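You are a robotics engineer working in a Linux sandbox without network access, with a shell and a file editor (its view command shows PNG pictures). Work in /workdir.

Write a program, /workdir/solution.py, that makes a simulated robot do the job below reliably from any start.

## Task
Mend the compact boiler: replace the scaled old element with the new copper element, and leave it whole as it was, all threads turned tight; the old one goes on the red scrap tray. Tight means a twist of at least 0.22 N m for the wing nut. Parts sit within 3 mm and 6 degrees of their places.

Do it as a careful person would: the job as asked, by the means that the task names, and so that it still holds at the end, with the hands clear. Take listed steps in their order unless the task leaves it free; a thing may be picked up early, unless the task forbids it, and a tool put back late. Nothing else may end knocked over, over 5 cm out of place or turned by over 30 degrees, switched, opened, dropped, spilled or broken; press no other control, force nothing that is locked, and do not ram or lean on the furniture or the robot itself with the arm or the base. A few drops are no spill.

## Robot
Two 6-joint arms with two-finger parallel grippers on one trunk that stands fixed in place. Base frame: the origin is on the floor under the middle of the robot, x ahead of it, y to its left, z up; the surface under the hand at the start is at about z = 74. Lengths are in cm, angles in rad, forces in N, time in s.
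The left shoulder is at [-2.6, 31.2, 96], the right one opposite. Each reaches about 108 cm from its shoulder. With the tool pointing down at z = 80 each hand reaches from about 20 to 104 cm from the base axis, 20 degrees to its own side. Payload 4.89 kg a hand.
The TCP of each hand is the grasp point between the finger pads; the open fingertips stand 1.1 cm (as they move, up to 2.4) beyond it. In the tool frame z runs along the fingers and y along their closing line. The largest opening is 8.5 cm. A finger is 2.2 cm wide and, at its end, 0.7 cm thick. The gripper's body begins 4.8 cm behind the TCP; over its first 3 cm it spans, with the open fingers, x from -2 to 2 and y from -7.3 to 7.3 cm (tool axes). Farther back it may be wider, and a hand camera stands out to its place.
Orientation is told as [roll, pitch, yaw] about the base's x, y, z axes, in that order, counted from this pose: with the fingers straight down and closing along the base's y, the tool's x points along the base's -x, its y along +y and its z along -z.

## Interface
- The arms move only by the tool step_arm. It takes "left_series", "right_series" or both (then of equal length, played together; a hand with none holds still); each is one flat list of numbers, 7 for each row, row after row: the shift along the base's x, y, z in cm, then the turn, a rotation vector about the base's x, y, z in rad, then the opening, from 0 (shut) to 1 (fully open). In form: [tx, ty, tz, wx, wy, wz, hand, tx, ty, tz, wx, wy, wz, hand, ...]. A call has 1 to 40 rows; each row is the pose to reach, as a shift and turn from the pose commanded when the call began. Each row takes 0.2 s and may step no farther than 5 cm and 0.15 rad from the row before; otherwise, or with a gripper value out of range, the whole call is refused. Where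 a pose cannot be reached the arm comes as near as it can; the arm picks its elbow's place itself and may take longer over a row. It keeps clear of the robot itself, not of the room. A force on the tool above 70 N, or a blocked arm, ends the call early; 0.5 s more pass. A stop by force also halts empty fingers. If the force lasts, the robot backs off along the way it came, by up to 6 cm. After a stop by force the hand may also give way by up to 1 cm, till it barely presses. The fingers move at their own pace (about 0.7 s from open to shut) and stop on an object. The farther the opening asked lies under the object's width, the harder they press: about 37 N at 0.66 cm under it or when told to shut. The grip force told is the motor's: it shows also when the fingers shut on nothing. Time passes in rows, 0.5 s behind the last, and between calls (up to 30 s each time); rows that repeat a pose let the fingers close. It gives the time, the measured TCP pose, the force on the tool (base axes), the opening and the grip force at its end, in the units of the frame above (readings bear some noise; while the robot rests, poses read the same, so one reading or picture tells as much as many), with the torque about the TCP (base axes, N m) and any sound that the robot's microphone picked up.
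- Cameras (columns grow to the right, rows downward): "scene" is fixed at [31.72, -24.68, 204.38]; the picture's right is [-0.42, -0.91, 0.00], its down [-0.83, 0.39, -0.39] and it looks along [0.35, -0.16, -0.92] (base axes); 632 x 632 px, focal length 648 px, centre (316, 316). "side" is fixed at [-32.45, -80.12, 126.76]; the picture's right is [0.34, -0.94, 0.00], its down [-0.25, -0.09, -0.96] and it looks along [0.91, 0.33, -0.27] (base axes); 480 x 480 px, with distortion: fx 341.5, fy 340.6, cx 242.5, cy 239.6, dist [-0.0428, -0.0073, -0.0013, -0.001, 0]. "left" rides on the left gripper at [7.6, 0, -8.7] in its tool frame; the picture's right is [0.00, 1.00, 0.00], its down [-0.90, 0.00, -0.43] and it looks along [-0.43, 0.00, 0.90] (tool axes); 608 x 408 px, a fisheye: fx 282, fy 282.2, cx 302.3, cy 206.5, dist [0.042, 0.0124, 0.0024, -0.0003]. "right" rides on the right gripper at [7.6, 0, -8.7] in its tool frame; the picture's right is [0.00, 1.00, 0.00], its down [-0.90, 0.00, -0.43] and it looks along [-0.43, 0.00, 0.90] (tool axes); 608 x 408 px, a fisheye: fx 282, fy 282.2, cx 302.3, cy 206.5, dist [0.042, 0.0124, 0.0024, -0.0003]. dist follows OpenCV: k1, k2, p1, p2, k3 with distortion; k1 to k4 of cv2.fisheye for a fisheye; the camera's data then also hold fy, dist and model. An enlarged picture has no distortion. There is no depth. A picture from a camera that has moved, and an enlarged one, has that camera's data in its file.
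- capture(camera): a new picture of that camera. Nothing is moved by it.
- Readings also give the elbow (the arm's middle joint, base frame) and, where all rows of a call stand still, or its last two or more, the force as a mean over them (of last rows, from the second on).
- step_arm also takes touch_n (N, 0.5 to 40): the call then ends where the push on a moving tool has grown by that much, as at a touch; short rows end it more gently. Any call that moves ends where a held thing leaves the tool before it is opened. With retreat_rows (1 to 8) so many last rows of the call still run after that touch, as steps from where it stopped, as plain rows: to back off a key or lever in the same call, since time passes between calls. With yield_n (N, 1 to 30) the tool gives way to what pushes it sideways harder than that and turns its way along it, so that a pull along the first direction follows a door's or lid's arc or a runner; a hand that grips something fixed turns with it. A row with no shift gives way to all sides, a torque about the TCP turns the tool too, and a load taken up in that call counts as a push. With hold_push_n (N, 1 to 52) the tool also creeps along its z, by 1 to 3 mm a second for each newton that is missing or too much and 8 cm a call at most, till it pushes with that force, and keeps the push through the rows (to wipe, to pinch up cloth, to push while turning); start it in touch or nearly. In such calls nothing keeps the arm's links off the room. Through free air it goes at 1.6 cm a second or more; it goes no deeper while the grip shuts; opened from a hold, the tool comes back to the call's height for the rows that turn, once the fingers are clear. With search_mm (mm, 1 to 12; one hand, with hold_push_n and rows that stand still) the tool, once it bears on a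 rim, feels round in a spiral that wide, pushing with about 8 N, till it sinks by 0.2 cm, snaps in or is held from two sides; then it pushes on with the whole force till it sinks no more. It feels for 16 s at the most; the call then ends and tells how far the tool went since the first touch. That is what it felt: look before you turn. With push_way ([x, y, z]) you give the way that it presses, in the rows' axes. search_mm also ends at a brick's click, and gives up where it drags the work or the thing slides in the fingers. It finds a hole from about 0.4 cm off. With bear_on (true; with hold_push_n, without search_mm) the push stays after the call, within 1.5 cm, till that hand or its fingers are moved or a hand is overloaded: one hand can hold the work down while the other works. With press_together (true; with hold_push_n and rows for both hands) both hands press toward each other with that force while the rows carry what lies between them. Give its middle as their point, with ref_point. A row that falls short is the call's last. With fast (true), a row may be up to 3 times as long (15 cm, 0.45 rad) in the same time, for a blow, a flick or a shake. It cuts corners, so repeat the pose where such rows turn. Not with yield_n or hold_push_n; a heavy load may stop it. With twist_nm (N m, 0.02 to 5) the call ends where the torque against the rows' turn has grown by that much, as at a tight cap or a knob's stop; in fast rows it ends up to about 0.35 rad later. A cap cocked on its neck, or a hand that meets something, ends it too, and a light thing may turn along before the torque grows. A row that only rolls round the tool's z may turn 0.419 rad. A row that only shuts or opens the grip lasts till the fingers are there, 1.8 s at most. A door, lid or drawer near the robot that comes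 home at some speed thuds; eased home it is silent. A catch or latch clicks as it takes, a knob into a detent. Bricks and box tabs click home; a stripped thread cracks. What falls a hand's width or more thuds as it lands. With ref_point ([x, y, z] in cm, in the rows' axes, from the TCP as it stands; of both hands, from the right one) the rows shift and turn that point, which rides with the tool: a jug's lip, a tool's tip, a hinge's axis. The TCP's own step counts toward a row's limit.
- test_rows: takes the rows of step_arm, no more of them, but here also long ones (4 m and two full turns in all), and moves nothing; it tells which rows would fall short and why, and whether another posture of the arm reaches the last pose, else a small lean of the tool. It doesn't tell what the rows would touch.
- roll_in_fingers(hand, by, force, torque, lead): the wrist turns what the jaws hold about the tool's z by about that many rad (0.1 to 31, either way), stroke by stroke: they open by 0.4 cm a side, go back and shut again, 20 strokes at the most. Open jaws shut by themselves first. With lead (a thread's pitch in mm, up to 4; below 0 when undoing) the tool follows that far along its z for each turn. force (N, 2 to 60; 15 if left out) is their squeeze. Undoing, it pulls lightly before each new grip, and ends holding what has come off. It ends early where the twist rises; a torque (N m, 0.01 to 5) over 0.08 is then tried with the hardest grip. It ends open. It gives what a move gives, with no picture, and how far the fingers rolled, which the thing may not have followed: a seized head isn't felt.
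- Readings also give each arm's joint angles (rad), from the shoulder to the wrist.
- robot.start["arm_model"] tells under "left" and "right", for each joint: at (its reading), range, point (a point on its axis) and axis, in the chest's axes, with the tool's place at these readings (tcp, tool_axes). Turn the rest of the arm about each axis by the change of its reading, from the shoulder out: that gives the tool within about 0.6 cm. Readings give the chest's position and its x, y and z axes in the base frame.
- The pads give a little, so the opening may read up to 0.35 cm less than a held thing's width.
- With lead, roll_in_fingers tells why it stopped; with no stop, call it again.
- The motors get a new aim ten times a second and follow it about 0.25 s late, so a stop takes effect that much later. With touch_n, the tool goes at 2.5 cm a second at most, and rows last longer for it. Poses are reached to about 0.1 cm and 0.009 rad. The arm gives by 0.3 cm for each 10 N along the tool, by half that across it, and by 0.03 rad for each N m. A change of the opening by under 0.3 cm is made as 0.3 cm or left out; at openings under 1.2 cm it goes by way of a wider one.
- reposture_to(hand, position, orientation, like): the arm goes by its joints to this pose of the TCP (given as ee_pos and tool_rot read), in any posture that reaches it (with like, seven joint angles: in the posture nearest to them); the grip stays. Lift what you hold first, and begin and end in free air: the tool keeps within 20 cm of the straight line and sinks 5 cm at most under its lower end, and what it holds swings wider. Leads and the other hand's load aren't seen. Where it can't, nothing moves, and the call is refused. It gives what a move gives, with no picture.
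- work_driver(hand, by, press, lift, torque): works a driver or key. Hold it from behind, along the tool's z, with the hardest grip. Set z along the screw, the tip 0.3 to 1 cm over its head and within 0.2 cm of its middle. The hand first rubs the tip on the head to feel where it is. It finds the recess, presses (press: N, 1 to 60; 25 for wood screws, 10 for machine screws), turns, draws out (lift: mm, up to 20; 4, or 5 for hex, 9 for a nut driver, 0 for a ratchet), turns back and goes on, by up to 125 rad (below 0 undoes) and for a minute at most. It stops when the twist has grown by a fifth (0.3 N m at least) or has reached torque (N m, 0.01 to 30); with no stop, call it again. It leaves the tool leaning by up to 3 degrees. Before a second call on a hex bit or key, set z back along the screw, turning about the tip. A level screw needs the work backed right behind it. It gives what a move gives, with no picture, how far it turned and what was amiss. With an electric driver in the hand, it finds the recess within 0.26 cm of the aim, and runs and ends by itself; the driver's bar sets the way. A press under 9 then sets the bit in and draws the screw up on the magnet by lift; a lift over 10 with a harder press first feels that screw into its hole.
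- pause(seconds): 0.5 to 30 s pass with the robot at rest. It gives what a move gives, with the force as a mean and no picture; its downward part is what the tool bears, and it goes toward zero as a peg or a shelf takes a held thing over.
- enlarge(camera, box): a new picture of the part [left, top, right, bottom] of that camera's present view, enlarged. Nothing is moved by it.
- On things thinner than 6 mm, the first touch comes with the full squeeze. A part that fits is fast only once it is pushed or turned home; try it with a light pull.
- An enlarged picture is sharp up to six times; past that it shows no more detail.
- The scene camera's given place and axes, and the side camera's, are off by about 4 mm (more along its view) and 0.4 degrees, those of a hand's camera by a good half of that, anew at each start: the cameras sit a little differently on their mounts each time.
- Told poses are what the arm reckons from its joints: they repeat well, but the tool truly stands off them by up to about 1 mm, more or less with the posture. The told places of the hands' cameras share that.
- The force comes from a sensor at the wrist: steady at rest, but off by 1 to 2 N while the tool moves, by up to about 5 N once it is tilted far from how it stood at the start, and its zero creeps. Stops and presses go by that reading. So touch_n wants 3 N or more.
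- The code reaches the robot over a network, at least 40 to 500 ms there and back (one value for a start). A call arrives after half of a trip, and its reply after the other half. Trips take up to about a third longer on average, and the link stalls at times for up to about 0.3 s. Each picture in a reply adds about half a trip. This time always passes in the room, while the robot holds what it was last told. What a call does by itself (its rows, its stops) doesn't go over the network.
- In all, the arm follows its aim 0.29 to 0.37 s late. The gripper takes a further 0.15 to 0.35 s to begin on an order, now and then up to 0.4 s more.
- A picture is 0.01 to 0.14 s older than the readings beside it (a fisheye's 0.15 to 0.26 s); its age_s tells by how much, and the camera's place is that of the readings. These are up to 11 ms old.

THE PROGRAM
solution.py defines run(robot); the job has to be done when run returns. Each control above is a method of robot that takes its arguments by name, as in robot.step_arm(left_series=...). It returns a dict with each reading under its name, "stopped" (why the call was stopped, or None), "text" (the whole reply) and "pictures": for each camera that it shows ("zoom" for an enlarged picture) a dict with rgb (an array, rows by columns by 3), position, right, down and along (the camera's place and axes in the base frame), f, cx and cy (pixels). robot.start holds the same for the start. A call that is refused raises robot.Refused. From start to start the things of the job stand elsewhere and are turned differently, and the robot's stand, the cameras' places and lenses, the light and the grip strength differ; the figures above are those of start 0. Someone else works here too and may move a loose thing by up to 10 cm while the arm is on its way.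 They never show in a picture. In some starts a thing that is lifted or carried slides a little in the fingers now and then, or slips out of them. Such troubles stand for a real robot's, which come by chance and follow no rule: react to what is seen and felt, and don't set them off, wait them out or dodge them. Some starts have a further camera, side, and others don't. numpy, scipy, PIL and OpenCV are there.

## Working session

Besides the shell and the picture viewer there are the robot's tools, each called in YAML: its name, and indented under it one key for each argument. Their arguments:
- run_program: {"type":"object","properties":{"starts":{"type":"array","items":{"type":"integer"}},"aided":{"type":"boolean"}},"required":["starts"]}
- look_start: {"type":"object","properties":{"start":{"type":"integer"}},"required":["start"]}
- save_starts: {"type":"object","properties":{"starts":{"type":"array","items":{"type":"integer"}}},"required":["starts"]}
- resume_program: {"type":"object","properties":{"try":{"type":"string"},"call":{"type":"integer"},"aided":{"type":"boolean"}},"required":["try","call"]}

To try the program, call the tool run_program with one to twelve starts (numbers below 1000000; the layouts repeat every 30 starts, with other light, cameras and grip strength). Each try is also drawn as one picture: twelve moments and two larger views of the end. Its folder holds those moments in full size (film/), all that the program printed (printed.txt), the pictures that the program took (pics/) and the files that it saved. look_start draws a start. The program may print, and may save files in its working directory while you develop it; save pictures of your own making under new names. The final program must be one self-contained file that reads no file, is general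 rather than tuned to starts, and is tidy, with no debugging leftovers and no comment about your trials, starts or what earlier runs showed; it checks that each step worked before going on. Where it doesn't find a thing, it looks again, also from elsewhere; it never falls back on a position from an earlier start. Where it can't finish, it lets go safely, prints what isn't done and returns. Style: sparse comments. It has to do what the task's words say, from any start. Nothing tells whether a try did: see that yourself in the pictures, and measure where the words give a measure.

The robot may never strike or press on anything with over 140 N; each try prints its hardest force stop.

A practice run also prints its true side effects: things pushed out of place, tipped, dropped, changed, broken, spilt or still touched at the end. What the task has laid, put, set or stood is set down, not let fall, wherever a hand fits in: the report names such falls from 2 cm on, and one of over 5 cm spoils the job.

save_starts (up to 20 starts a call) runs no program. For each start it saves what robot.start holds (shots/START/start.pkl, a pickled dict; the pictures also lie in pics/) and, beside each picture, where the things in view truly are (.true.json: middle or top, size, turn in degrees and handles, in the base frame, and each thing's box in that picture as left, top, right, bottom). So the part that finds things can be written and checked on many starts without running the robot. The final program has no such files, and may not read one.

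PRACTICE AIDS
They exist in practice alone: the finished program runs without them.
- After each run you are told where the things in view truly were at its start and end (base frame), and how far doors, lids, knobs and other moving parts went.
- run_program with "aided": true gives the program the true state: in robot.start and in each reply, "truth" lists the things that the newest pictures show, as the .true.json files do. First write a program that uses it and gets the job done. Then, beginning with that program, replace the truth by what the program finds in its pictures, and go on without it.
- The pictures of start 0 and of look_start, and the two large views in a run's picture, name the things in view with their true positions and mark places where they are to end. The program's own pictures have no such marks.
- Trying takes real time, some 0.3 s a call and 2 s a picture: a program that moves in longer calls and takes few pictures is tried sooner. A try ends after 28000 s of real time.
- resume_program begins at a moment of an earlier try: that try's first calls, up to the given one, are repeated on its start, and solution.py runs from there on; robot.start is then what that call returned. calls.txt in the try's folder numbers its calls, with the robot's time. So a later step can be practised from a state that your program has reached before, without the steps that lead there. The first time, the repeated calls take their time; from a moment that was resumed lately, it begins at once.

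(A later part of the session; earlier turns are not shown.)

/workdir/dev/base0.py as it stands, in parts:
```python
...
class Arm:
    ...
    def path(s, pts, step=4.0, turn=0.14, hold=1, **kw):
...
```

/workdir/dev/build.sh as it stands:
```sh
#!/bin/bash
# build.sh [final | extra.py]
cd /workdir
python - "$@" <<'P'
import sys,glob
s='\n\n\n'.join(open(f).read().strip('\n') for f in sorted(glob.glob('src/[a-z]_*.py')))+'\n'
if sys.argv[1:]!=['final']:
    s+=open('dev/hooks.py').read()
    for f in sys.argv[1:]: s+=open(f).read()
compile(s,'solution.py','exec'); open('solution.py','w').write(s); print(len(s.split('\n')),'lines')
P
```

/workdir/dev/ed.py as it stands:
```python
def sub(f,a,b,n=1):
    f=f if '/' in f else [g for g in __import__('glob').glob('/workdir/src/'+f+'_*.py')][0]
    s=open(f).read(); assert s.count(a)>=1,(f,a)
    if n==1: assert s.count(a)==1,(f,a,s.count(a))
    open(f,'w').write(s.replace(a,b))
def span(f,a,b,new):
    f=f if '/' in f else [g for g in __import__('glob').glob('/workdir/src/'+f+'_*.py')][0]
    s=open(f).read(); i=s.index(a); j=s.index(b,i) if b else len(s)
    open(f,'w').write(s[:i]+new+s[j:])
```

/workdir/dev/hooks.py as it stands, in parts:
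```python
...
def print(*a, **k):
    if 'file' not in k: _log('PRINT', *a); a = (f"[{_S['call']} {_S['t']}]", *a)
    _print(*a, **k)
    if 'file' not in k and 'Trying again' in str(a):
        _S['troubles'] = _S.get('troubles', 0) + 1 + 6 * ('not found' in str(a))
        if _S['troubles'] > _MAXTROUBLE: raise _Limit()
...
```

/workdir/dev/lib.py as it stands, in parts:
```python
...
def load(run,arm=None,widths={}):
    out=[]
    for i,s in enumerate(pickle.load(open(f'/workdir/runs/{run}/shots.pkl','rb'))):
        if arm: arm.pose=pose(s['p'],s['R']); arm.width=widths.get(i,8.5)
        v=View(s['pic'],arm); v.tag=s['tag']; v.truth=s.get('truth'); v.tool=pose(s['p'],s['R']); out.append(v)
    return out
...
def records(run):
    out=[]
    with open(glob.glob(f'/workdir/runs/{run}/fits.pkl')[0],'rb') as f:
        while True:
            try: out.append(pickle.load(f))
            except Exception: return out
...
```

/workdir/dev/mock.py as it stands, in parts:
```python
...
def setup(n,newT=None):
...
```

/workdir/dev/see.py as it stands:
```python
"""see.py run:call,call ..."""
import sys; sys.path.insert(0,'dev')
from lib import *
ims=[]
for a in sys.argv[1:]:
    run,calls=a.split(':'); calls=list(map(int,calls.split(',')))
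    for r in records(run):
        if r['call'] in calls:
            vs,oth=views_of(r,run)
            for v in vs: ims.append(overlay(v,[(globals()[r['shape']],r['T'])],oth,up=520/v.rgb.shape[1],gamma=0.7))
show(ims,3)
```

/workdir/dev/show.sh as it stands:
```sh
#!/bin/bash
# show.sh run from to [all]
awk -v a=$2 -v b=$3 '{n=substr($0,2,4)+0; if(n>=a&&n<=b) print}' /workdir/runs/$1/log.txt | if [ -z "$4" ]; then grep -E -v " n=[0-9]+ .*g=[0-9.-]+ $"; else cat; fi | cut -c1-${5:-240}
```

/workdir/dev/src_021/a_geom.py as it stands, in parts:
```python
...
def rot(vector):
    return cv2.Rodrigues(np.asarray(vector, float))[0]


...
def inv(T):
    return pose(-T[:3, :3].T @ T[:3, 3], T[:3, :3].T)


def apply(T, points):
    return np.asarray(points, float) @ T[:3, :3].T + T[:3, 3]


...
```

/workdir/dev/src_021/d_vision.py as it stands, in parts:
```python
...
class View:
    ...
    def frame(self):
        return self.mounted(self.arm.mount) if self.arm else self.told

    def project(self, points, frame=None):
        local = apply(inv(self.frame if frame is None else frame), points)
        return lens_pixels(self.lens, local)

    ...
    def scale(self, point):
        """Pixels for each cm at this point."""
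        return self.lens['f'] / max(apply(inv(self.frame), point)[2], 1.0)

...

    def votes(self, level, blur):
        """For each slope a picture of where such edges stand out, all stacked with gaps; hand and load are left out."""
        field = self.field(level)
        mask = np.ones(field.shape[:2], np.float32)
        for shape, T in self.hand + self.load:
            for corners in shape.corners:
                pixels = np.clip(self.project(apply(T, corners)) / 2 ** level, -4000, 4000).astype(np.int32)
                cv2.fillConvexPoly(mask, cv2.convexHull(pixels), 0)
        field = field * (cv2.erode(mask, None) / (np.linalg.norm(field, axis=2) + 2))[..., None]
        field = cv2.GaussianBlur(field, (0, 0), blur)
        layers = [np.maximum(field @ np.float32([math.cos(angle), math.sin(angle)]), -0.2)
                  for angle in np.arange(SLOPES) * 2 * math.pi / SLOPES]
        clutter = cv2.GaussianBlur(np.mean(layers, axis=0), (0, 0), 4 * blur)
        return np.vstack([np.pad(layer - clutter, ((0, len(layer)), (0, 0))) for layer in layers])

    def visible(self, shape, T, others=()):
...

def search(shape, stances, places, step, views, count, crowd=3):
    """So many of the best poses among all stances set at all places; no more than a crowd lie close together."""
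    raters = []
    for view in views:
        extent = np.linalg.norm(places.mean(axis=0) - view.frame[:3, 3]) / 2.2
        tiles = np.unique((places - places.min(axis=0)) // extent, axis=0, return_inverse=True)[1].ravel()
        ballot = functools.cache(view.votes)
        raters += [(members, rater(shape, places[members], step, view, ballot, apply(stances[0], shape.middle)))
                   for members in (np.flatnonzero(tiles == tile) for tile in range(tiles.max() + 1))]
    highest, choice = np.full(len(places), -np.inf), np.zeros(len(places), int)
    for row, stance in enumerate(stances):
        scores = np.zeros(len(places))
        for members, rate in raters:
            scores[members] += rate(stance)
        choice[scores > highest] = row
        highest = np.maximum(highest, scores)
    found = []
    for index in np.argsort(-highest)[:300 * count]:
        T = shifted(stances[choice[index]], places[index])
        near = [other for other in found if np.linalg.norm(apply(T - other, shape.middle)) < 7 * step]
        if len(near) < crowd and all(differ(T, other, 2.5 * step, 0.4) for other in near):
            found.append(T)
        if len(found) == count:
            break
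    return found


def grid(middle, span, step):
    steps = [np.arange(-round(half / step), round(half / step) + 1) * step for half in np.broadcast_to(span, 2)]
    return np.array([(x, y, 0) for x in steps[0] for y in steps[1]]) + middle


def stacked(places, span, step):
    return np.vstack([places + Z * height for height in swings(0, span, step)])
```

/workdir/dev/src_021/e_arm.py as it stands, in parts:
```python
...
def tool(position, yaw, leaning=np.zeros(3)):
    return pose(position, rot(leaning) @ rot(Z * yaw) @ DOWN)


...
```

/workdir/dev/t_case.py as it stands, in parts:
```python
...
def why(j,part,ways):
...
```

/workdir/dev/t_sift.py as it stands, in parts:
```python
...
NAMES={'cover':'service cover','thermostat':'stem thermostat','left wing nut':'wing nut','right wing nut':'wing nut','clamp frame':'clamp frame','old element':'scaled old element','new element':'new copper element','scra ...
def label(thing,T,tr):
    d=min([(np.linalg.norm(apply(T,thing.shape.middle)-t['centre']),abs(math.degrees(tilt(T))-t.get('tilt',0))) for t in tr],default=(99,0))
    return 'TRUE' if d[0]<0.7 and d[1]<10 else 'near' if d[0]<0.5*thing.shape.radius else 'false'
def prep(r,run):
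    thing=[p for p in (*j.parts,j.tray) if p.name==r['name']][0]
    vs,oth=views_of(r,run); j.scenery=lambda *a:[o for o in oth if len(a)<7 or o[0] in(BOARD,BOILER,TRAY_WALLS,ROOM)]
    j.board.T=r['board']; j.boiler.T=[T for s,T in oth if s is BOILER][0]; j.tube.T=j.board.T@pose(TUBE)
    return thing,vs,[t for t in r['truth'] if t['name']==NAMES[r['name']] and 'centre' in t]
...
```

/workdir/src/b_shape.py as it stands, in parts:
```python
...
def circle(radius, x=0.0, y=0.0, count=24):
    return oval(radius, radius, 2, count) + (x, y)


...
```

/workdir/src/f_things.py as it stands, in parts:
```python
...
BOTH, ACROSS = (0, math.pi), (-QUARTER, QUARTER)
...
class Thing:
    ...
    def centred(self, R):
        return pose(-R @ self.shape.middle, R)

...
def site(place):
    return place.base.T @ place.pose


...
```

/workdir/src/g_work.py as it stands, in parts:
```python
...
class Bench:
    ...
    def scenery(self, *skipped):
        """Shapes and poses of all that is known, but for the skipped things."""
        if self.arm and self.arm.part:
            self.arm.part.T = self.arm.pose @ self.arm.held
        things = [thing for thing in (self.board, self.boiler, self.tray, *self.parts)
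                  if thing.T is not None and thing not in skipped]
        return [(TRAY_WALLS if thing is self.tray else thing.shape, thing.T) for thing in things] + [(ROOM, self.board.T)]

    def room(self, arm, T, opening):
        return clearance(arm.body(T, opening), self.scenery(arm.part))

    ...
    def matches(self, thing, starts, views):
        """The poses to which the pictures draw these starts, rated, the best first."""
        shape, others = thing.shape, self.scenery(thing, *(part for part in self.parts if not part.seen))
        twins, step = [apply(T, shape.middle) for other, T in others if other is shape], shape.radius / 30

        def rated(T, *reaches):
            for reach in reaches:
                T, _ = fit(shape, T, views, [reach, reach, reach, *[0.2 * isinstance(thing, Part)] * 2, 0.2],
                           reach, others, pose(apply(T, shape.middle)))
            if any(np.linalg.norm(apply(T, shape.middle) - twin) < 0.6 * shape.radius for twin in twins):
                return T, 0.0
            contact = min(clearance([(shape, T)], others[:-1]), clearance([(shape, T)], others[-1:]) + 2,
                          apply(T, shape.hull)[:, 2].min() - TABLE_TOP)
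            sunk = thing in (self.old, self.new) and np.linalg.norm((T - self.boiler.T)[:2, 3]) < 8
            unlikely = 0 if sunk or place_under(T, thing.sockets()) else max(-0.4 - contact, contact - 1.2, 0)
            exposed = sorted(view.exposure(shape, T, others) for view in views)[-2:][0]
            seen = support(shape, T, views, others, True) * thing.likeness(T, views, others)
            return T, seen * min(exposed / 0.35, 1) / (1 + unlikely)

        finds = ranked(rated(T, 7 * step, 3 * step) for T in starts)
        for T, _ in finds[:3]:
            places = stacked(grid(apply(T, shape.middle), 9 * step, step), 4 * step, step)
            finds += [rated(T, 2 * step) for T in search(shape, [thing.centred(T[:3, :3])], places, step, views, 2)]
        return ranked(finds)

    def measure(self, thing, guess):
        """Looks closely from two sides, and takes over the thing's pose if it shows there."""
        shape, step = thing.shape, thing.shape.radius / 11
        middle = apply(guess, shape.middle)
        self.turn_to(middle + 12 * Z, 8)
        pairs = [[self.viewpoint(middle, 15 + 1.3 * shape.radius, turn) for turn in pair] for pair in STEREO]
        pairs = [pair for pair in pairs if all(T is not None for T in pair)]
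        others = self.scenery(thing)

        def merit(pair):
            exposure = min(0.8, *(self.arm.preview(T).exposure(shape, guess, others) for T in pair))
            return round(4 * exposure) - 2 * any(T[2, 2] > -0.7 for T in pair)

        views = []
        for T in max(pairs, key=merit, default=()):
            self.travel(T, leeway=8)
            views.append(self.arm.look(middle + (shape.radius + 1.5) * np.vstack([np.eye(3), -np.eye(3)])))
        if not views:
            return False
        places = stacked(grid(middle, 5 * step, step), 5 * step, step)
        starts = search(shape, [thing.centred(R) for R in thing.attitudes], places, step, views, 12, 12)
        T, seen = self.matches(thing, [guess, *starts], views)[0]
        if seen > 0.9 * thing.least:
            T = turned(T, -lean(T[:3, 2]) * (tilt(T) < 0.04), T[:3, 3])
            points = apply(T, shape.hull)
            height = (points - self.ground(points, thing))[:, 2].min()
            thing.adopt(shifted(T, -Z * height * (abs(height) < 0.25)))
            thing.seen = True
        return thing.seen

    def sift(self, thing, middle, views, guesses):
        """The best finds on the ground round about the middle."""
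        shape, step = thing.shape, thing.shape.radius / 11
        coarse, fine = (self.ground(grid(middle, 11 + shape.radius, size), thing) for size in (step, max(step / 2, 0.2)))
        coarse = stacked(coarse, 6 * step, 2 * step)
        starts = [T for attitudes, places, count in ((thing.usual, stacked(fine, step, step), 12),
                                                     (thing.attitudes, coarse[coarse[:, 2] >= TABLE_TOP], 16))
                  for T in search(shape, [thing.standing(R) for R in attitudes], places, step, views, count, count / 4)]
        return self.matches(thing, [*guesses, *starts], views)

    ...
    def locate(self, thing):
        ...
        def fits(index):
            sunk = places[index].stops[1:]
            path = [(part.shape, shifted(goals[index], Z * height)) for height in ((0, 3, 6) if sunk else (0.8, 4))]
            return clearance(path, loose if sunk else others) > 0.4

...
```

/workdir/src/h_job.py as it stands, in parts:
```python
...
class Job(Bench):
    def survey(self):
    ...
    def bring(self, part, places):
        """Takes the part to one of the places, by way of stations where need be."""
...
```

```bash
cd /workdir; (OMP_NUM_THREADS=1 timeout 560 python dev/t_plan.py "old element" 0 14 > /tmp/m1.txt 2>&1 &  OMP_NUM_THREADS=1 timeout 560 python dev/t_plan.py "clamp frame" 0 16 > /tmp/m2.txt 2>&1; wait); cat /tmp/m1.txt /tmp/m2.txt; cat dev/t_case.py
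```

```text
old element seed 0 layout 12 at [ 2.2 29. ] z 76 tilt 0.0 moves 1: ok cpu 1
old element seed 1 layout 7 at [-5.8 29.2] z 76 tilt 1.3 moves 1: ok cpu 2
old element seed 2 layout 12 at [ 0.7 26.1] z 76 tilt 1.4 moves 1: ok cpu 0
old element seed 3 layout 12 at [-1.4 27.3] z 76 tilt 2.4 moves 1: ok cpu 0
old element seed 4 layout 10 at [-3.2 39.4] z 76 tilt 3.1 moves 1: ok cpu 1
old element seed 5 layout 10 at [ 4.2 28.4] z 76 tilt 0.0 moves 1: ok cpu 0
old element seed 6 layout 6 at [-4.6 28.9] z 76 tilt 1.3 moves 1: ok cpu 3
old element seed 7 layout 14 at [-3.1 27.2] z 76 tilt 1.4 moves 1: ok cpu 0
old element seed 8 layout 10 at [ 5.7 25.4] z 76 tilt 2.4 moves 1: ok cpu 0
old element seed 9 layout 6 at [ 4.8 39.6] z 76 tilt 3.1 moves 1: ok cpu 2
old element seed 10 layout 11 at [ 5.  26.2] z 76 tilt 0.0 moves 1: ok cpu 0
old element seed 11 layout 2 at [-12.8  38.8] z 75 tilt 1.3 moves 1: ok cpu 1
old element seed 12 layout 9 at [-3.5 26.8] z 76 tilt 1.4 moves 1: ok cpu 0
old element seed 13 layout 13 at [-14.1  38.7] z 75 tilt 2.4 moves 1: ok cpu 1
clamp frame seed 0 layout 12 at [ -7.3 -23.8] z 75 tilt 0.0 moves 1: ok cpu 0
clamp frame seed 1 layout 7 at [  6.5 -15.6] z 75 tilt 1.6 moves 2: ok cpu 1
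/workdir/src/e_arm.py:126: UserWarning: Gimbal lock detected. Setting third angle to zero since it is not possible to uniquely determine all angles.
  return self.play([(T, self.jaw if jaw is None else jaw) for T in rows + rows[-1:] * hold], **options)
/workdir/src/e_arm.py:143: UserWarning: Gimbal lock detected. Setting third angle to zero since it is not possible to uniquely determine all angles.
  self.play([(self.aim, opening)])
clamp frame seed 2 layout 12 at [-12.8 -22.6] z 75 tilt 3.1 moves 3: ok cpu 2
clamp frame seed 3 layout 12 at [ -8.2 -22.5] z 75 tilt 0.0 moves 1: ok cpu 0
clamp frame seed 4 layout 10 at [  0.9 -15.3] z 75 tilt 1.6 moves 0: FAIL no hand can move the clamp frame cpu 1
clamp frame seed 5 layout 10 at [  8.8 -24.2] z 75 tilt 3.1 moves 3: ok cpu 2
clamp frame seed 6 layout 6 at [ -8.4 -21.3] z 75 tilt 0.0 moves 1: ok cpu 0
clamp frame seed 7 layout 14 at [-11.1 -41.3] z 74 tilt 1.6 moves 2: ok cpu 1
clamp frame seed 8 layout 10 at [  3.9 -25.7] z 75 tilt 3.1 moves 3: ok cpu 1
clamp frame seed 9 layout 6 at [-13.9 -21.3] z 75 tilt 0.0 moves 1: ok cpu 0
clamp frame seed 10 layout 11 at [ -9.  -26.2] z 75 tilt 1.6 moves 2: ok cpu 1
clamp frame seed 11 layout 2 at [ -9.2 -27.5] z 75 tilt 3.1 moves 3: ok cpu 1
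clamp frame seed 12 layout 9 at [-10.8 -18.7] z 75 tilt 0.0 moves 1: ok cpu 0
clamp frame seed 13 layout 13 at [ -4.1 -28.1] z 75 tilt 1.6 moves 2: ok cpu 1
clamp frame seed 14 layout 2 at [ -8.7 -25. ] z 75 tilt 3.1 moves 3: ok cpu 1
clamp frame seed 15 layout 13 at [  1.2 -32.1] z 85 tilt 0.0 moves 1: ok cpu 0
"""t_case.py run layout : replays the planner on the last measured pose of a run"""
import sys,time; sys.path.insert(0,'dev')
import mock; from mock import *
def state(run,n):
    r=[r for r in records(run) if r['kind']=='measure'][-1]
    j,B=setup(n); j.survey(); j.locate(j.new); part=[p for p in j.parts if p.name==r['name']][0]
    order=[j.cover,j.thermostat,*j.nuts,j.frame,j.old,j.new]
    for p in order[:order.index(part)]:
        p.T=site(j.scrap[0] if p is j.old else p.spots[2*(p is j.nuts[1])]); p.fixed=False
    part.T,part.fixed=B@inv(r['board'])@r['T'],False
    return j,part
def why(j,part,ways):
    oth=j.scenery(part); C=collections.defaultdict(list)
    for arm in j.arms:
        for g in ways:
            T=part.T@g.pose; p=arm.posture(T); h=arm.posture(shifted(T,3*Z)); l=math.acos(-T[2,2])
            if l>1.62: continue
            k='spin' if not p.free else 'reach' if h.slack<0 else 'low' if min(x[2] for x in p.joints)<79 else None
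            if not k:
                b=arm.body(T,g.opening,False); cs=[(clearance(b,[o],0.8),i) for i,o in enumerate([(part.shape,part.T),*oth])]
                k='ok' if j.way_out(arm,T,g.opening,[(part.shape,part.T),*oth])[0]>0.03 else 'out' if min(cs)[0]>0.03 else f'hit{min(cs)[1]}'
            C[arm.side,round(g.width,1),k].append(round(l,2))
    for k,v in sorted(C.items()): print(k,len(v),min(v),max(v))
if __name__=='__main__':
    j,part=state(sys.argv[1],int(sys.argv[2])); print(inv(j.board.T)@part.T)
    why(j,part,part.grips)
    try: j.bring(part,part.seats)
    except Trouble as e: print(e)
```

```bash
cd /workdir; cat dev/resume.py; cat > /tmp/t1.py <<'P'
import sys; sys.path.insert(0,'dev')
from t_case import *
import t_case
for run,n,call in (('021_start95',5,196),('021_start96',6,143)):
    r=[r for r in records(run) if r['kind']=='measure' and r['call']==call][0]
    j,B=setup(n); j.survey(); j.locate(j.new); part=j.frame
    for p in [j.cover,j.thermostat,*j.nuts]:
        p.T=site(p.spots[2*(p is j.nuts[1])]); p.fixed=False
    part.T,part.fixed=B@inv(r['board'])@r['T'],False
    why(j,part,part.grips)
    try: j.bring(part,part.spots)
    except Trouble as e: print(e)
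P
python /tmp/t1.py
```

```text
"""resume.py run call layout side 'step name' [unseen part names] -> dev/x_res.py"""
import sys; sys.path.insert(0,'dev')
from lib import *
run,call,n,side,step,*unseen=sys.argv[1:]
R=[r for r in records(run) if r['call']<=int(call) and r['kind'] in('check','calibrate','measure','check_grip')]
P={r['name']:r['T'].round(5).tolist() for r in R}; st=pickle.load(open(f'shots/{n}/start.pkl','rb'))
open('dev/x_res.py','w').write(f'''
_P={P!r}
_MODEL={ {k:dict(point=np.array(v['point']).tolist()) for k,v in st['arm_model'].items() if k in('left','right')}!r}
_run2=run
def run(robot):
    s=robot.start; s.setdefault('arm_model',_MODEL)
    s['pictures']={{c:robot.capture(camera=c)['pictures'][c] for c in('left','right')}}; _S['pic']=1
    _run2(robot)
_steps=Job.steps
def _restore(s):
    s.board.T=s.boiler.T=np.array(_P['boiler']); s.move_boiler(s.boiler.T); s.tray.T=s.board.T@flat(0,26.5,BOARD_TOP)
    s.new.T=s.board.T@flat(2,-26,84.4)
    for p in s.cover,*s.nuts,s.frame,s.old,s.thermostat: p.T=site(p.seats[0])
    for p in *s.parts,s.tray,s.tube:
        if p.name in _P: p.T=np.array(_P[p.name])
    for p in s.parts: p.fixed=p.seated(); p.seen=p.name not in {unseen!r}
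    s.arm=s.arms[{side=="right"}]; s.arm.set_jaw(WIDE)
def steps(s):
    yield 'restore',_restore,s
    yield from itertools.dropwhile(lambda x:x[0]!={step!r},_steps(s))
Job.steps=steps
''')
('left', 0.2, 'hit2') 10 0.64 0.64
('left', 0.2, 'hit7') 4 0.64 0.64
('left', 0.2, 'ok') 14 0.64 0.64
('left', 5.6, 'hit0') 2 1.06 1.1
('left', 5.6, 'hit2') 28 0.64 1.1
('left', 5.6, 'hit6') 6 0.7 1.06
('left', 5.6, 'hit7') 8 0.64 1.06
('left', 5.6, 'spin') 24 1.3 1.59
('right', 0.2, 'hit2') 10 0.64 0.64
('right', 0.2, 'hit7') 4 0.64 0.64
('right', 0.2, 'ok') 14 0.64 0.64
('right', 5.6, 'hit0') 1 1.1 1.1
('right', 5.6, 'hit2') 29 0.64 1.59
('right', 5.6, 'hit5') 4 1.34 1.34
('right', 5.6, 'hit7') 4 0.64 0.72
('right', 5.6, 'reach') 25 0.7 1.55
('right', 5.6, 'spin') 5 1.06 1.59
   clamp frame     left  pick lean 0.64 spin -1.58 slack 22.5 | put (-8.8,-8.6) tilt 0.0 lean 0.00 spin -1.35 slack 10.0 w 0.25
('left', 0.2, 'hit2') 10 0.72 0.72
('left', 0.2, 'hit7') 4 0.72 0.72
('left', 0.2, 'ok') 14 0.72 0.72
('left', 5.6, 'hit0') 2 1.09 1.14
('left', 5.6, 'hit2') 32 0.72 1.36
('left', 5.6, 'hit6') 4 0.9 1.09
('left', 5.6, 'hit7') 8 0.72 1.09
('left', 5.6, 'reach') 8 1.36 1.6
('left', 5.6, 'spin') 14 1.31 1.54
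('right', 0.2, 'hit2') 10 0.72 0.72
('right', 0.2, 'hit7') 4 0.72 0.72
('right', 0.2, 'ok') 14 0.72 0.72
('right', 5.6, 'hit0') 1 1.14 1.14
('right', 5.6, 'hit2') 29 0.72 1.14
('right', 5.6, 'hit5') 2 1.36 1.36
('right', 5.6, 'hit7') 4 0.72 0.79
('right', 5.6, 'reach') 20 0.9 1.54
('right', 5.6, 'spin') 12 1.31 1.6
   clamp frame     left  pick lean 0.72 spin -1.30 slack 27.0 | put (-8.8,-8.6) tilt 0.0 lean 0.00 spin -1.21 slack 13.2 w 0.25
```

```bash
cd /workdir; python dev/resume.py 021_start95 158 5 left 'take the clamp frame off' 'clamp frame'; cat > dev/x_until.py <<'P'

_stepsu = Job.steps
def _su(s): yield from itertools.takewhile(lambda x: x[0] != _UNTIL, _stepsu(s))
Job.steps = _su
P
echo "_UNTIL='put the old element on the scrap tray'" > /tmp/u.py; dev/build.sh dev/x_res.py dev/x_until.py /tmp/u.py
```

```text
1841 lines
```

resume_program:
  try: "021_start95"
  call: 158
  aided: true

```text
start 95: the program ran to its end; ended at 1923 s after 215 calls; force stops 0; side effects: none; picture: runs/022_start95/film.png
truly, at the start (base frame, cm): new copper element middle [94.1, -12.6, 81.2], turned 104.0 degrees; service cover middle [84.9, 17.5, 93.6], turned -92.0 degrees; red scrap tray top [86.0, 44.0, 75.6], turned -92.0 degrees
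truly, at the end (base frame, cm): new copper element middle [94.1, -12.6, 81.2], turned 104.0 degrees; clamp frame middle [81.5, 14.3, 91.9], turned -90.0 degrees; wing nut middle [76.5, 23.1, 91.2], turned -2.0 degrees; wing nut middle [76.4, 19.7, 91.2], turned -1.0 degrees; stem thermostat middle [73.4, -15.1, 80.6], turned -93.0 degrees; service cover middle [70.0, 42.0, 79.4], turned -92.0 degrees; scaled old element middle [85.0, 17.4, 87.1], turned -92.0 degrees; red scrap tray top [86.0, 43.9, 75.6], turned -92.0 degrees; blue t-shirt middle [93.7, -37.7, 78.4], its own corners (two of the hem, then the upper outer ends) [[84.3, -38.1, 74.3], [94.9, -35.8, 74.2], [85.2, -50.2, 75.2], [87.1, -31.4, 74.1]], the middle of its top edge [104.6, -41.3, 74.4], 12% lying open; folded blue t-shirt middle [83.3, -72.8, 76.9], turned -91.0 degrees; folded blue t-shirt middle [83.8, -72.3, 74.9], turned -94.0 degrees
[118 1280.5] Trying again: the clamp frame was not found.
[213 1923.0] Trying again: the clamp frame was not found.
dev limit
```

```bash
cd /workdir; dev/show.sh 022_start95 0 40 "" 300
```

```text
[   1  579.6] >> locate clamp frame
[   7  590.6] calibrate boiler: seen 0.62 at [-0.07 -0.06  0.  ] yaw -0.2 moved [-0.08 -0.06  0.  ] ERR [-1.07  0.08  0.3 ] yaw -0.1 tilt 0.0/0 [-0.3   0.21  0.15  0.71 -0.18 -0.09]
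[   9  597.5] check clamp frame: seen 0.18 at [-0.14 -0.15 90.8 ] yaw -2.6 moved [0.07 0.03 0.  ] ERR [ 3.57  3.08 -0.41] yaw -4.5 tilt 0.0/39 
[  11  601.7] check clamp frame: seen 0.20 at [-0.04 -0.18 90.8 ] yaw -0.8 moved [ 0.16 -0.    0.  ] ERR [ 3.66  3.05 -0.41] yaw -2.7 tilt 0.0/39 
[  13  607.8] check clamp frame: seen 0.18 at [-0.07 -0.15 90.8 ] yaw -5.9 moved [0.13 0.02 0.  ] ERR [ 3.63  3.08 -0.41] yaw -7.7 tilt 0.0/39 
[  19  624.6] scan clamp frame cpu 23 0.28 [-0.62 -0.23 91.54] t2.26 | 0.27 [-0.75 -0.25 91.57] t2.23 | 0.25 [ 0.74  0.39 92.7 ] t0.15 | 0.25 [ 0.74  0.39 92.85] t0.13 ERR [ 3.08  3.02 -0.36] yaw -0.6 tilt 129.5/39
[  23  666.4] measure clamp frame cpu 6 0.19 [-0.6   0.2  88.62] t1.49 | 0.18 [-0.91 -0.11 91.9 ] t2.19 | 0.17 [ 0.79 -0.43 96.14] t1.97 | 0.16 [ 1.52  0.02 95.4 ] t1.98 ERR [ 3.11  3.45 -3.28] yaw 66.3 tilt 85.5/39
[  29  691.1] scan clamp frame cpu 19 0.22 [ 0.85  0.24 91.29] t0.31 | 0.20 [ 0.84 -0.14 91.37] t0.28 | 0.19 [ 0.67 -0.03 90.67] t0.34 | 0.18 [ 0.89 -0.15 91.49] t0.24 ERR [ 4.57  3.44 -0.61] yaw 0.7 tilt 17.7/39
[  35  738.6] scan clamp frame cpu 19 0.16 [-7.88 -3.08 89.15] t2.99 | 0.16 [-7.81 -3.1  89.14] t3.01 | 0.16 [  1.82 -26.35  83.11] t1.79 | 0.15 [ -1.08 -24.64  84.15] t1.89 ERR [-4.27  0.4  -2.75] yaw 3.3 tilt 171.5/39
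```

```bash
cd /workdir; cat dev/t_sift.py dev/lib.py; python dev/see.py 022_start95:19,23
```

```text
"""joint search on recorded scan triples"""
import sys,time; sys.path.insert(0,'dev')
import lib; from lib import *
S,F=lib.search,lib.fit
import mock
j,B=mock.setup(0); j.survey(); lib.search,lib.fit=S,F
NAMES={'cover':'service cover','thermostat':'stem thermostat','left wing nut':'wing nut','right wing nut':'wing nut','clamp frame':'clamp frame','old element':'scaled old element','new element':'new copper element','scrap tray':'scrap tray'}
def label(thing,T,tr):
    d=min([(np.linalg.norm(apply(T,thing.shape.middle)-t['centre']),abs(math.degrees(tilt(T))-t.get('tilt',0))) for t in tr],default=(99,0))
    return 'TRUE' if d[0]<0.7 and d[1]<10 else 'near' if d[0]<0.5*thing.shape.radius else 'false'
def prep(r,run):
    thing=[p for p in (*j.parts,j.tray) if p.name==r['name']][0]
    vs,oth=views_of(r,run); j.scenery=lambda *a:[o for o in oth if len(a)<7 or o[0] in(BOARD,BOILER,TRAY_WALLS,ROOM)]
    j.board.T=r['board']; j.boiler.T=[T for s,T in oth if s is BOILER][0]; j.tube.T=j.board.T@pose(TUBE)
    return thing,vs,[t for t in r['truth'] if t['name']==NAMES[r['name']] and 'centre' in t]
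if __name__=='__main__':
  for a in sys.argv[2:]:
    run=a.split(':')[0]; R=records(run)
    if sys.argv[1]=='scan':
        rs=[r for r in R if r['kind']=='scan' and r['call']>=int(a.split(':')[1])][:3]; vs=[]; tr=[]
        for r in rs: thing,v,t=prep(r,run); vs+=v; tr+=t
        t0=time.time(); f=Bench.sift(j,thing,apply(vs[0].frame,Z*33),vs,[])
        print(a,thing.name,f'{time.time()-t0:.0f}s',' '.join(f'{s:.2f}{label(thing,T,tr)}' for T,s in f[:12]),'| false',max([0]+[round(s,2) for T,s in f if label(thing,T,tr)=='false']),flush=True)
    else:
        n=0
        for r in R:
            if r['kind']!='measure': continue
            thing,vs,tr=prep(r,run); old=label(thing,r['T'],tr)
            if old=='false' and r['seen']<0.6*thing.least or n>=7: continue
            n+=1; sh=thing.shape; step=sh.radius/11; t0=time.time()
            st=search(sh,[thing.centred(R_) for R_ in thing.attitudes],stacked(grid(apply(r['start'],sh.middle),5*step,step),5*step,step),step,vs,12,12)
            f=Bench.matches(j,thing,[r['start'],*st],vs)
            print(run,r['call'],thing.name,f"{time.time()-t0:.0f}s old {r['seen']:.2f}{old} new {f[0][1]:.2f}{label(thing,f[0][0],tr)} next",max([0]+[round(s,2) for T,s in f if label(thing,T,tr)!='TRUE']),flush=True)
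import glob,os,pickle
import numpy as np
np.set_printoptions(precision=3, suppress=True, linewidth=170)
for _f in sorted(glob.glob('/workdir/src/[a-z]_*.py')):
    exec(compile(open(_f).read(),_f,'exec'),globals())
class FakeArm:
    def __init__(s): s.mount=np.zeros(6); s.width=8.5; s.pose=np.eye(4); s.part=None
def load(run,arm=None,widths={}):
    out=[]
    for i,s in enumerate(pickle.load(open(f'/workdir/runs/{run}/shots.pkl','rb'))):
        if arm: arm.pose=pose(s['p'],s['R']); arm.width=widths.get(i,8.5)
        v=View(s['pic'],arm); v.tag=s['tag']; v.truth=s.get('truth'); v.tool=pose(s['p'],s['R']); out.append(v)
    return out
def overlay(view,items,others=(),up=1.0,gamma=0.6):
    im=(255*(view.rgb/255.)**gamma).astype(np.uint8)
    im=cv2.resize(im,None,fx=up,fy=up,interpolation=cv2.INTER_CUBIC)
    for k,(shape,T) in enumerate(items):
        idx=view.visible(shape,T,[o for j,o in enumerate(items) if j!=k]+list(others))
        if not len(idx): continue
        px,n=view.normals(apply(T,shape.points[idx]),shape.ways[idx]@T[:3,:3].T)
        tr=view.match(px,n,max(1,0.035*view.scale(apply(T,shape.middle))))[1]
        for p,nn,t in zip(px,n,tr):
            p=(p+.5)*up-.5; d=np.array([nn[1],-nn[0]])*2
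            cv2.line(im,tuple(((p-d)*16).astype(int).tolist()),tuple(((p+d)*16).astype(int).tolist()),(0,255,0) if t>0.4 else (255,0,255),1,cv2.LINE_AA,4)
    return im
def show(ims,cols,path='/tmp/a.png'):
    h=max(i.shape[0] for i in ims); w=max(i.shape[1] for i in ims)
    W=np.zeros((h*((len(ims)+cols-1)//cols),w*cols,3),np.uint8)
    for j,im in enumerate(ims): W[j//cols*h:j//cols*h+im.shape[0],j%cols*w:j%cols*w+im.shape[1]]=im
    cv2.imwrite(path,W[...,::-1])
def records(run):
    out=[]
    with open(glob.glob(f'/workdir/runs/{run}/fits.pkl')[0],'rb') as f:
        while True:
            try: out.append(pickle.load(f))
            except Exception: return out
def views_of(r,run=None):
    vs=[]
    for v in r['views']:
        a=FakeArm(); a.pose=v['tool']; a.width=v['width']; a.mount=v['mount']; L=v['lens']
        rgb=cv2.imdecode(L['rgb'],1) if L['rgb'] is not None else cv2.imread(sorted([f for f in glob.glob(f"/workdir/runs/{run}/pics/*.png") if '/000_' not in f],key=lambda f:int(os.path.basename(f).split('_')[0]))[v['call']])[...,::-1]
        vs.append(View(dict(L,rgb=rgb),a))
    return vs,[(globals()[n],T) for n,T in r['others']]
```

View /tmp/a.png

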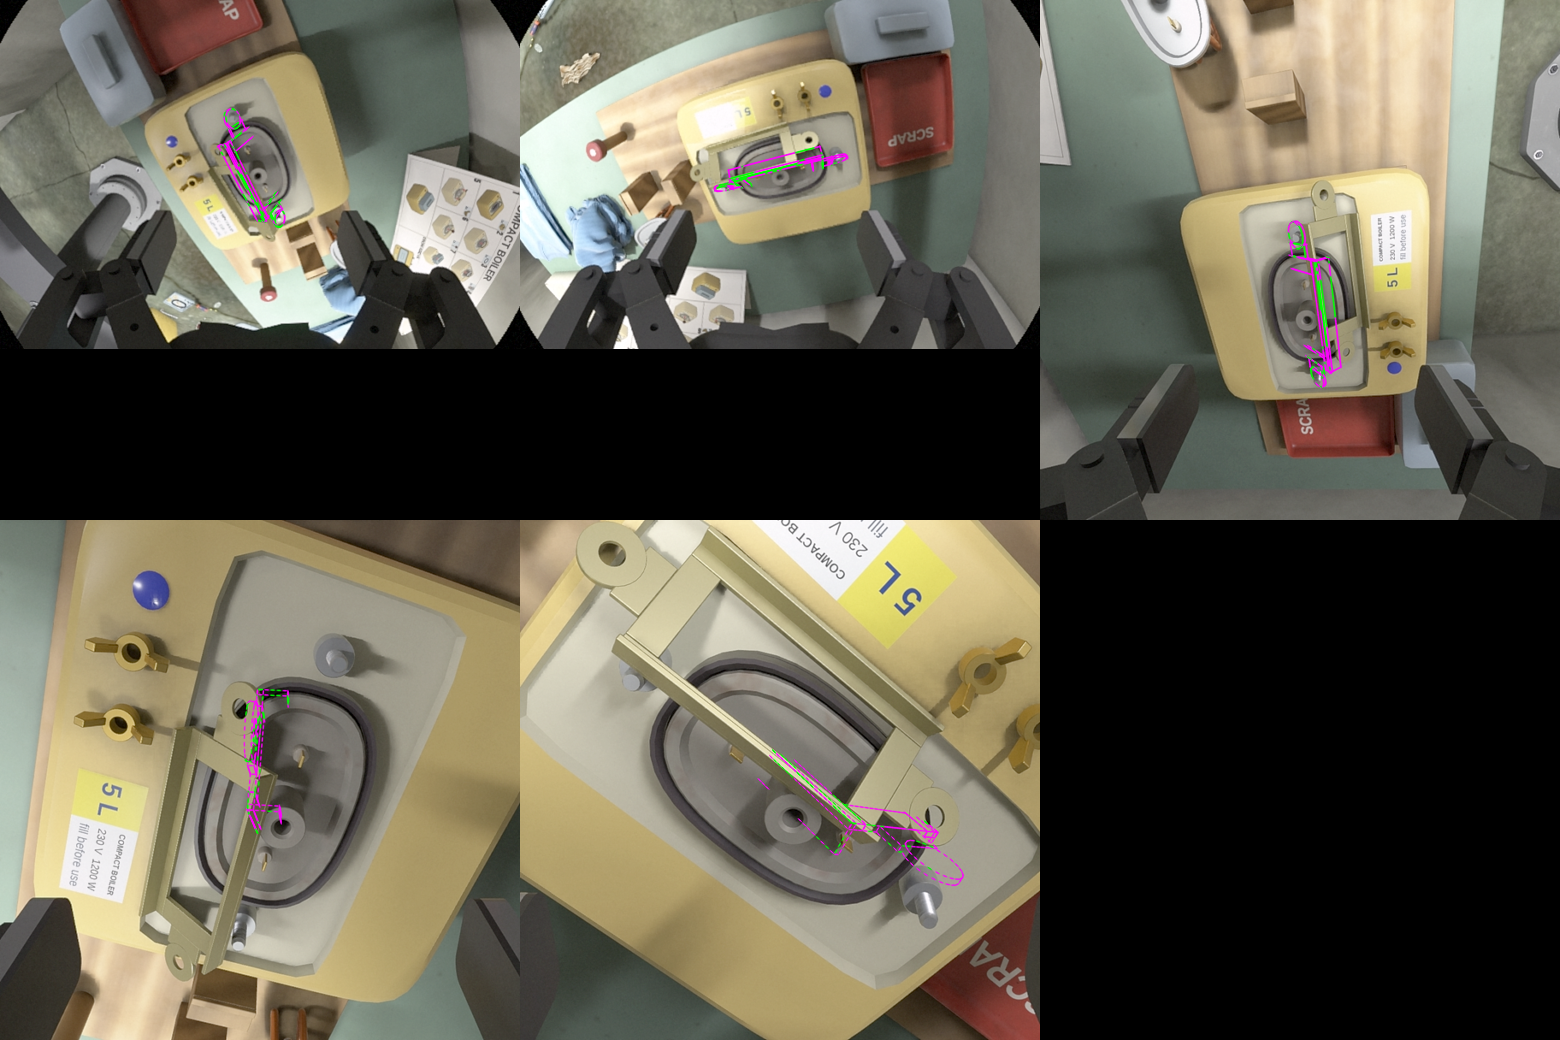

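```bash
cd /workdir; cat > dev/t_set.py <<'P'
"""t_set.py build | run k n [filter] : scan/measure records in which the thing truly lies in the searched area"""
import sys,time; sys.path.insert(0,'dev')
from t_sift import *
if sys.argv[1]=='build':
    out=[]
    for d in sorted(glob.glob('runs/0*_start*')):
        run=os.path.basename(d)
        if int(run[:3])<16 or not os.path.exists(d+'/fits.pkl'): continue
        n=collections.Counter()
        for r in records(run):
            if r['kind'] not in('scan','measure') or r['name'] not in NAMES or not r.get('truth'): continue
            if r['kind']=='scan' and len(r['views'])<2: continue
            tr=[t for t in r['truth'] if t['name']==NAMES[r['name']] and 'centre' in t]
            if not tr: continue
            try: thing,vs,tr=prep(r,run)
            except Exception as e: continue
            sh=thing.shape
            twins=[apply(T,sh.middle) for n_,T in r['others'] if globals()[n_] is sh]
            tr=[t for t in tr if all(np.linalg.norm(t['centre']-w)>0.6*sh.radius for w in twins)]
            if r['kind']=='scan':
                A=sum(np.eye(3)-np.outer(v.tool[:3,:3]@(-.43,0,.9),v.tool[:3,:3]@(-.43,0,.9)) for v in vs)
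                mid=np.linalg.solve(A,sum((np.eye(3)-np.outer(v.tool[:3,:3]@(-.43,0,.9),v.tool[:3,:3]@(-.43,0,.9)))@v.frame[:3,3] for v in vs))
                ok=any(np.abs(t['centre']-mid)[:2].max()<10+sh.radius and t['centre'][2]>73 for t in tr)
            else:
                mid=apply(r['start'],sh.middle); ok=any(np.abs(t['centre']-mid).max()<0.45*sh.radius for t in tr)
            key=(r['name'],r['kind'])
            if ok and n[key]<3 and not (r['name']=='new element' and tr[0].get('tilt',0)<10 and int(run[:3])<21):
                n[key]+=1; out.append((run,r,mid))
    pickle.dump(out,open('/tmp/set.pkl','wb')); print(collections.Counter((r['name'],r['kind']) for _,r,_ in out))
else:
    S_=[x for x in pickle.load(open('/tmp/set.pkl','rb')) if all(f in x[1]['name']+' '+x[1]['kind']+' '+x[0] for f in sys.argv[4:])]
    for run,r,mid in S_[int(sys.argv[2])::int(sys.argv[3])]:
        thing,vs,tr=prep(r,run); t0=time.time()
        f=Bench.sift(j,thing,mid,vs,[]) if r['kind']=='scan' else Bench.examine(j,thing,r['start'],vs)
        print(run,r['call'],r['kind'],thing.name,f"{time.time()-t0:.0f}s least {thing.least} old {r['seen']:.2f}{label(thing,r['T'],tr)} new {f[0][1]:.2f}{label(thing,f[0][0],tr)} next",max([0]+[round(s,2) for T,s in f if label(thing,T,tr)!='TRUE']),flush=True)
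P
PYTHONPATH=dev python - <<'P'
from ed import *
sub('g',"""        shape, step = thing.shape, thing.shape.radius / 11
        middle = apply(guess, shape.middle)
        self.turn_to""","""        shape, middle = thing.shape, apply(guess, thing.shape.middle)
        self.turn_to""")
sub('g',"""        places = stacked(grid(middle, 5 * step, step), 5 * step, step)
        starts = search(shape, [thing.centred(R) for R in thing.attitudes], places, step, views, 12, 12)
        T, seen = self.matches(thing, [guess, *starts], views)[0]
""","""        T, seen = self.examine(thing, guess, views)[0]
""")
sub('g',"""    def measure(self, thing, guess):""","""    def examine(self, thing, guess, views):
        \"\"\"The best finds in any attitude near the guess.\"\"\"
        shape, step = thing.shape, thing.shape.radius / 11
        places = stacked(grid(apply(guess, shape.middle), 5 * step, step), 5 * step, step)
        starts = search(shape, [thing.centred(R) for R in thing.attitudes], places, step, views, 12, 12)
        return self.matches(thing, [guess, *starts], views)

    def measure(self, thing, guess):""")
P
python dev/t_set.py build
```

```text
Counter({('new element', 'measure'): 17, ('clamp frame', 'measure'): 17, ('old element', 'measure'): 11, ('clamp frame', 'scan'): 11, ('thermostat', 'measure'): 10, ('cover', 'measure'): 9, ('new element', 'scan'): 7, ('cover', 'scan'): 6, ('right wing nut', 'measure'): 4, ('scrap tray', 'measure'): 3, ('thermostat', 'scan'): 3, ('old element', 'scan'): 3, ('left wing nut', 'measure'): 2, ('left wing nut', 'scan'): 1})
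```

```bash
cd /workdir; cat > dev/set.sh <<'P'
#!/bin/bash
# set.sh out filter...
cd /workdir; o=$1; shift
OMP_NUM_THREADS=1 python dev/t_set.py run 0 2 "$@" > /tmp/s0.txt 2>&1 & OMP_NUM_THREADS=1 python dev/t_set.py run 1 2 "$@" > /tmp/s1.txt 2>&1; wait
sort -k4,5 -k3,3 -k1,1 /tmp/s0.txt /tmp/s1.txt > $o
P
chmod +x dev/set.sh; time dev/set.sh /tmp/base.txt; cat /tmp/base.txt
```

```text
Still running in the background as job /tmp/bash_jobs.1000/559a87398353 (pid 6096).
```

```bash
sleep 120; wc -l /tmp/s0.txt /tmp/s1.txt; sort -k4,5 -k3,3 -k1,1 /tmp/s0.txt /tmp/s1.txt | grep -v "new 0...TRUE"
```

```text
  41 /tmp/s0.txt
  52 /tmp/s1.txt
  93 total
021_start95 172 measure clamp frame 8s least 0.35 old 0.36near new 0.36near next 0.36
021_start95 220 measure clamp frame 7s least 0.35 old 0.59TRUE new 0.33near next 0.33
022_start95 23 measure clamp frame 8s least 0.35 old 0.19false new 0.19false next 0.19
021_start95 168 scan clamp frame 57s least 0.35 old 0.32near new 0.32near next 0.32
021_start95 216 scan clamp frame 53s least 0.35 old 0.49near new 0.49near next 0.49
021_start96 166 scan clamp frame 55s least 0.35 old 0.20false new 0.19false next 0.19
021_start96 172 scan clamp frame 61s least 0.35 old 0.17false new 0.20false next 0.2
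022_start95 35 scan clamp frame 60s least 0.35 old 0.16false new 0.18false next 0.18
021_start95 33 scan cover 42s least 0.26 old 0.38near new 0.40near next 0.4
021_start95 37 measure cover 5s least 0.26 old 0.58TRUE new 0.46near next 0.46
016_start13 431 measure scrap tray 3s least 0.33 old 0.29TRUE new 0.30near next 0.3
```

```bash
cd /workdir; sleep 200; cat /tmp/bash_jobs.1000/559a87398353/rc; grep -v "new 0...TRUE" /tmp/base.txt | cut -c1-120;  PYTHONPATH=dev python - <<'P'
from ed import *
sub('d',"""    def votes(self, level, blur):
        \"\"\"For each slope a picture of where such edges stand out, all stacked with gaps; hand and load are left out.\"\"\"
""","""    def votes(self, level, blur, known):
        \"\"\"For each slope a picture of where such edges stand out, all stacked with gaps.

        The hand, its load and the edges of the known things are left out.\"\"\"
""")
sub('d',"""        field = field * (cv2.erode(mask, None) / (np.linalg.norm(field, axis=2) + 2))[..., None]
""","""        mask = cv2.erode(mask, None)
        for shape, T in known:
            points = apply(T, shape.points[self.visible(shape, T, [item for item in known if item[1] is not T])])
            for point, pixel in zip(points, np.round(16 * self.project(points) / 2 ** level).astype(int).tolist()):
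                cv2.circle(mask, pixel, round(16 * 0.25 * self.scale(point) / 2 ** level), 0, -1, shift=4)
        field = field * (mask / (np.linalg.norm(field, axis=2) + 2))[..., None]
""")
sub('d',"def search(shape, stances, places, step, views, count, crowd=3):","def search(shape, stances, places, step, views, count, crowd=3, known=()):")
sub('d',"functools.cache(view.votes)","functools.cache(functools.partial(view.votes, known=known))")
sub('g',"""        shape, others = thing.shape, self.scenery(thing, *(part for part in self.parts if not part.seen))
""","""        shape, others = thing.shape, self.known(thing)
""")
sub('g',"""    def room(self, arm, T, opening):""","""    def known(self, thing):
        return self.scenery(thing, *(part for part in self.parts if not part.seen))

    def room(self, arm, T, opening):""")
sub('g',"places, step, views, 12, 12)","places, step, views, 12, 12, self.known(thing))")
sub('g',"places, step, views, count, count / 4)]","places, step, views, count, count / 4, self.known(thing))]")
sub('g',"""        for T, _ in finds[:3]:
            places = stacked(grid(apply(T, shape.middle), 9 * step, step), 4 * step, step)
            finds += [rated(T, 2 * step) for T in search(shape, [thing.centred(T[:3, :3])], places, step, views, 2)]
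""","""        for (T, _), flip in itertools.product(finds[:3], BOTH if isinstance(thing, Part) else (0,)):
            places = stacked(grid(apply(T, shape.middle), 9 * step, step), 6 * step, step)
            stance = thing.centred(T[:3, :3] @ rot(Y * flip))
            finds += [rated(T, 2 * step) for T in search(shape, [stance], places, step, views, 2)]
""")
P
time dev/set.sh /tmp/n1.txt frame measure; cat /tmp/n1.txt
```

```text
017_start7 85 measure clamp frame 13s least 0.35 old 0.21near new 0.48TRUE next 0.45
017_start7 97 measure clamp frame 12s least 0.35 old 0.53TRUE new 0.59TRUE next 0.59
020_start101 195 measure clamp frame 14s least 0.35 old 0.56TRUE new 0.56TRUE next 0.43
020_start93 264 measure clamp frame 17s least 0.35 old 0.59TRUE new 0.59TRUE next 0.47
020_start93 338 measure clamp frame 16s least 0.35 old 0.55TRUE new 0.56TRUE next 0.43
020_start94 141 measure clamp frame 12s least 0.35 old 0.51TRUE new 0.51TRUE next 0.43
020_start96 135 measure clamp frame 16s least 0.35 old 0.46TRUE new 0.46TRUE next 0.31
020_start96 170 measure clamp frame 15s least 0.35 old 0.58TRUE new 0.58TRUE next 0.49
020_start96 257 measure clamp frame 14s least 0.35 old 0.28near new 0.60TRUE next 0.46
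020_start98 264 measure clamp frame 12s least 0.35 old 0.60TRUE new 0.60TRUE next 0.52
021_start100 199 measure clamp frame 15s least 0.35 old 0.69TRUE new 0.69TRUE next 0.49
021_start95 172 measure clamp frame 18s least 0.35 old 0.36near new 0.62TRUE next 0.36
021_start95 196 measure clamp frame 16s least 0.35 old 0.63TRUE new 0.63TRUE next 0.52
021_start95 220 measure clamp frame 18s least 0.35 old 0.59TRUE new 0.59TRUE next 0.4
021_start96 143 measure clamp frame 15s least 0.35 old 0.51TRUE new 0.51TRUE next 0.33
021_start98 191 measure clamp frame 17s least 0.35 old 0.57TRUE new 0.57TRUE next 0.48
022_start95 23 measure clamp frame 11s least 0.35 old 0.19false new 0.22false next 0.22
021_start98 265 scan old element 95s least 0.3 old 0.44TRUE new 0.44TRUE next 0.15cat: /tmp/bash_jobs.1000/559a87398353/rc: No such file or directory
grep: /tmp/base.txt: No such file or directory

real	2m11.736s
user	2m53.596s
sys	0m0.336s
```

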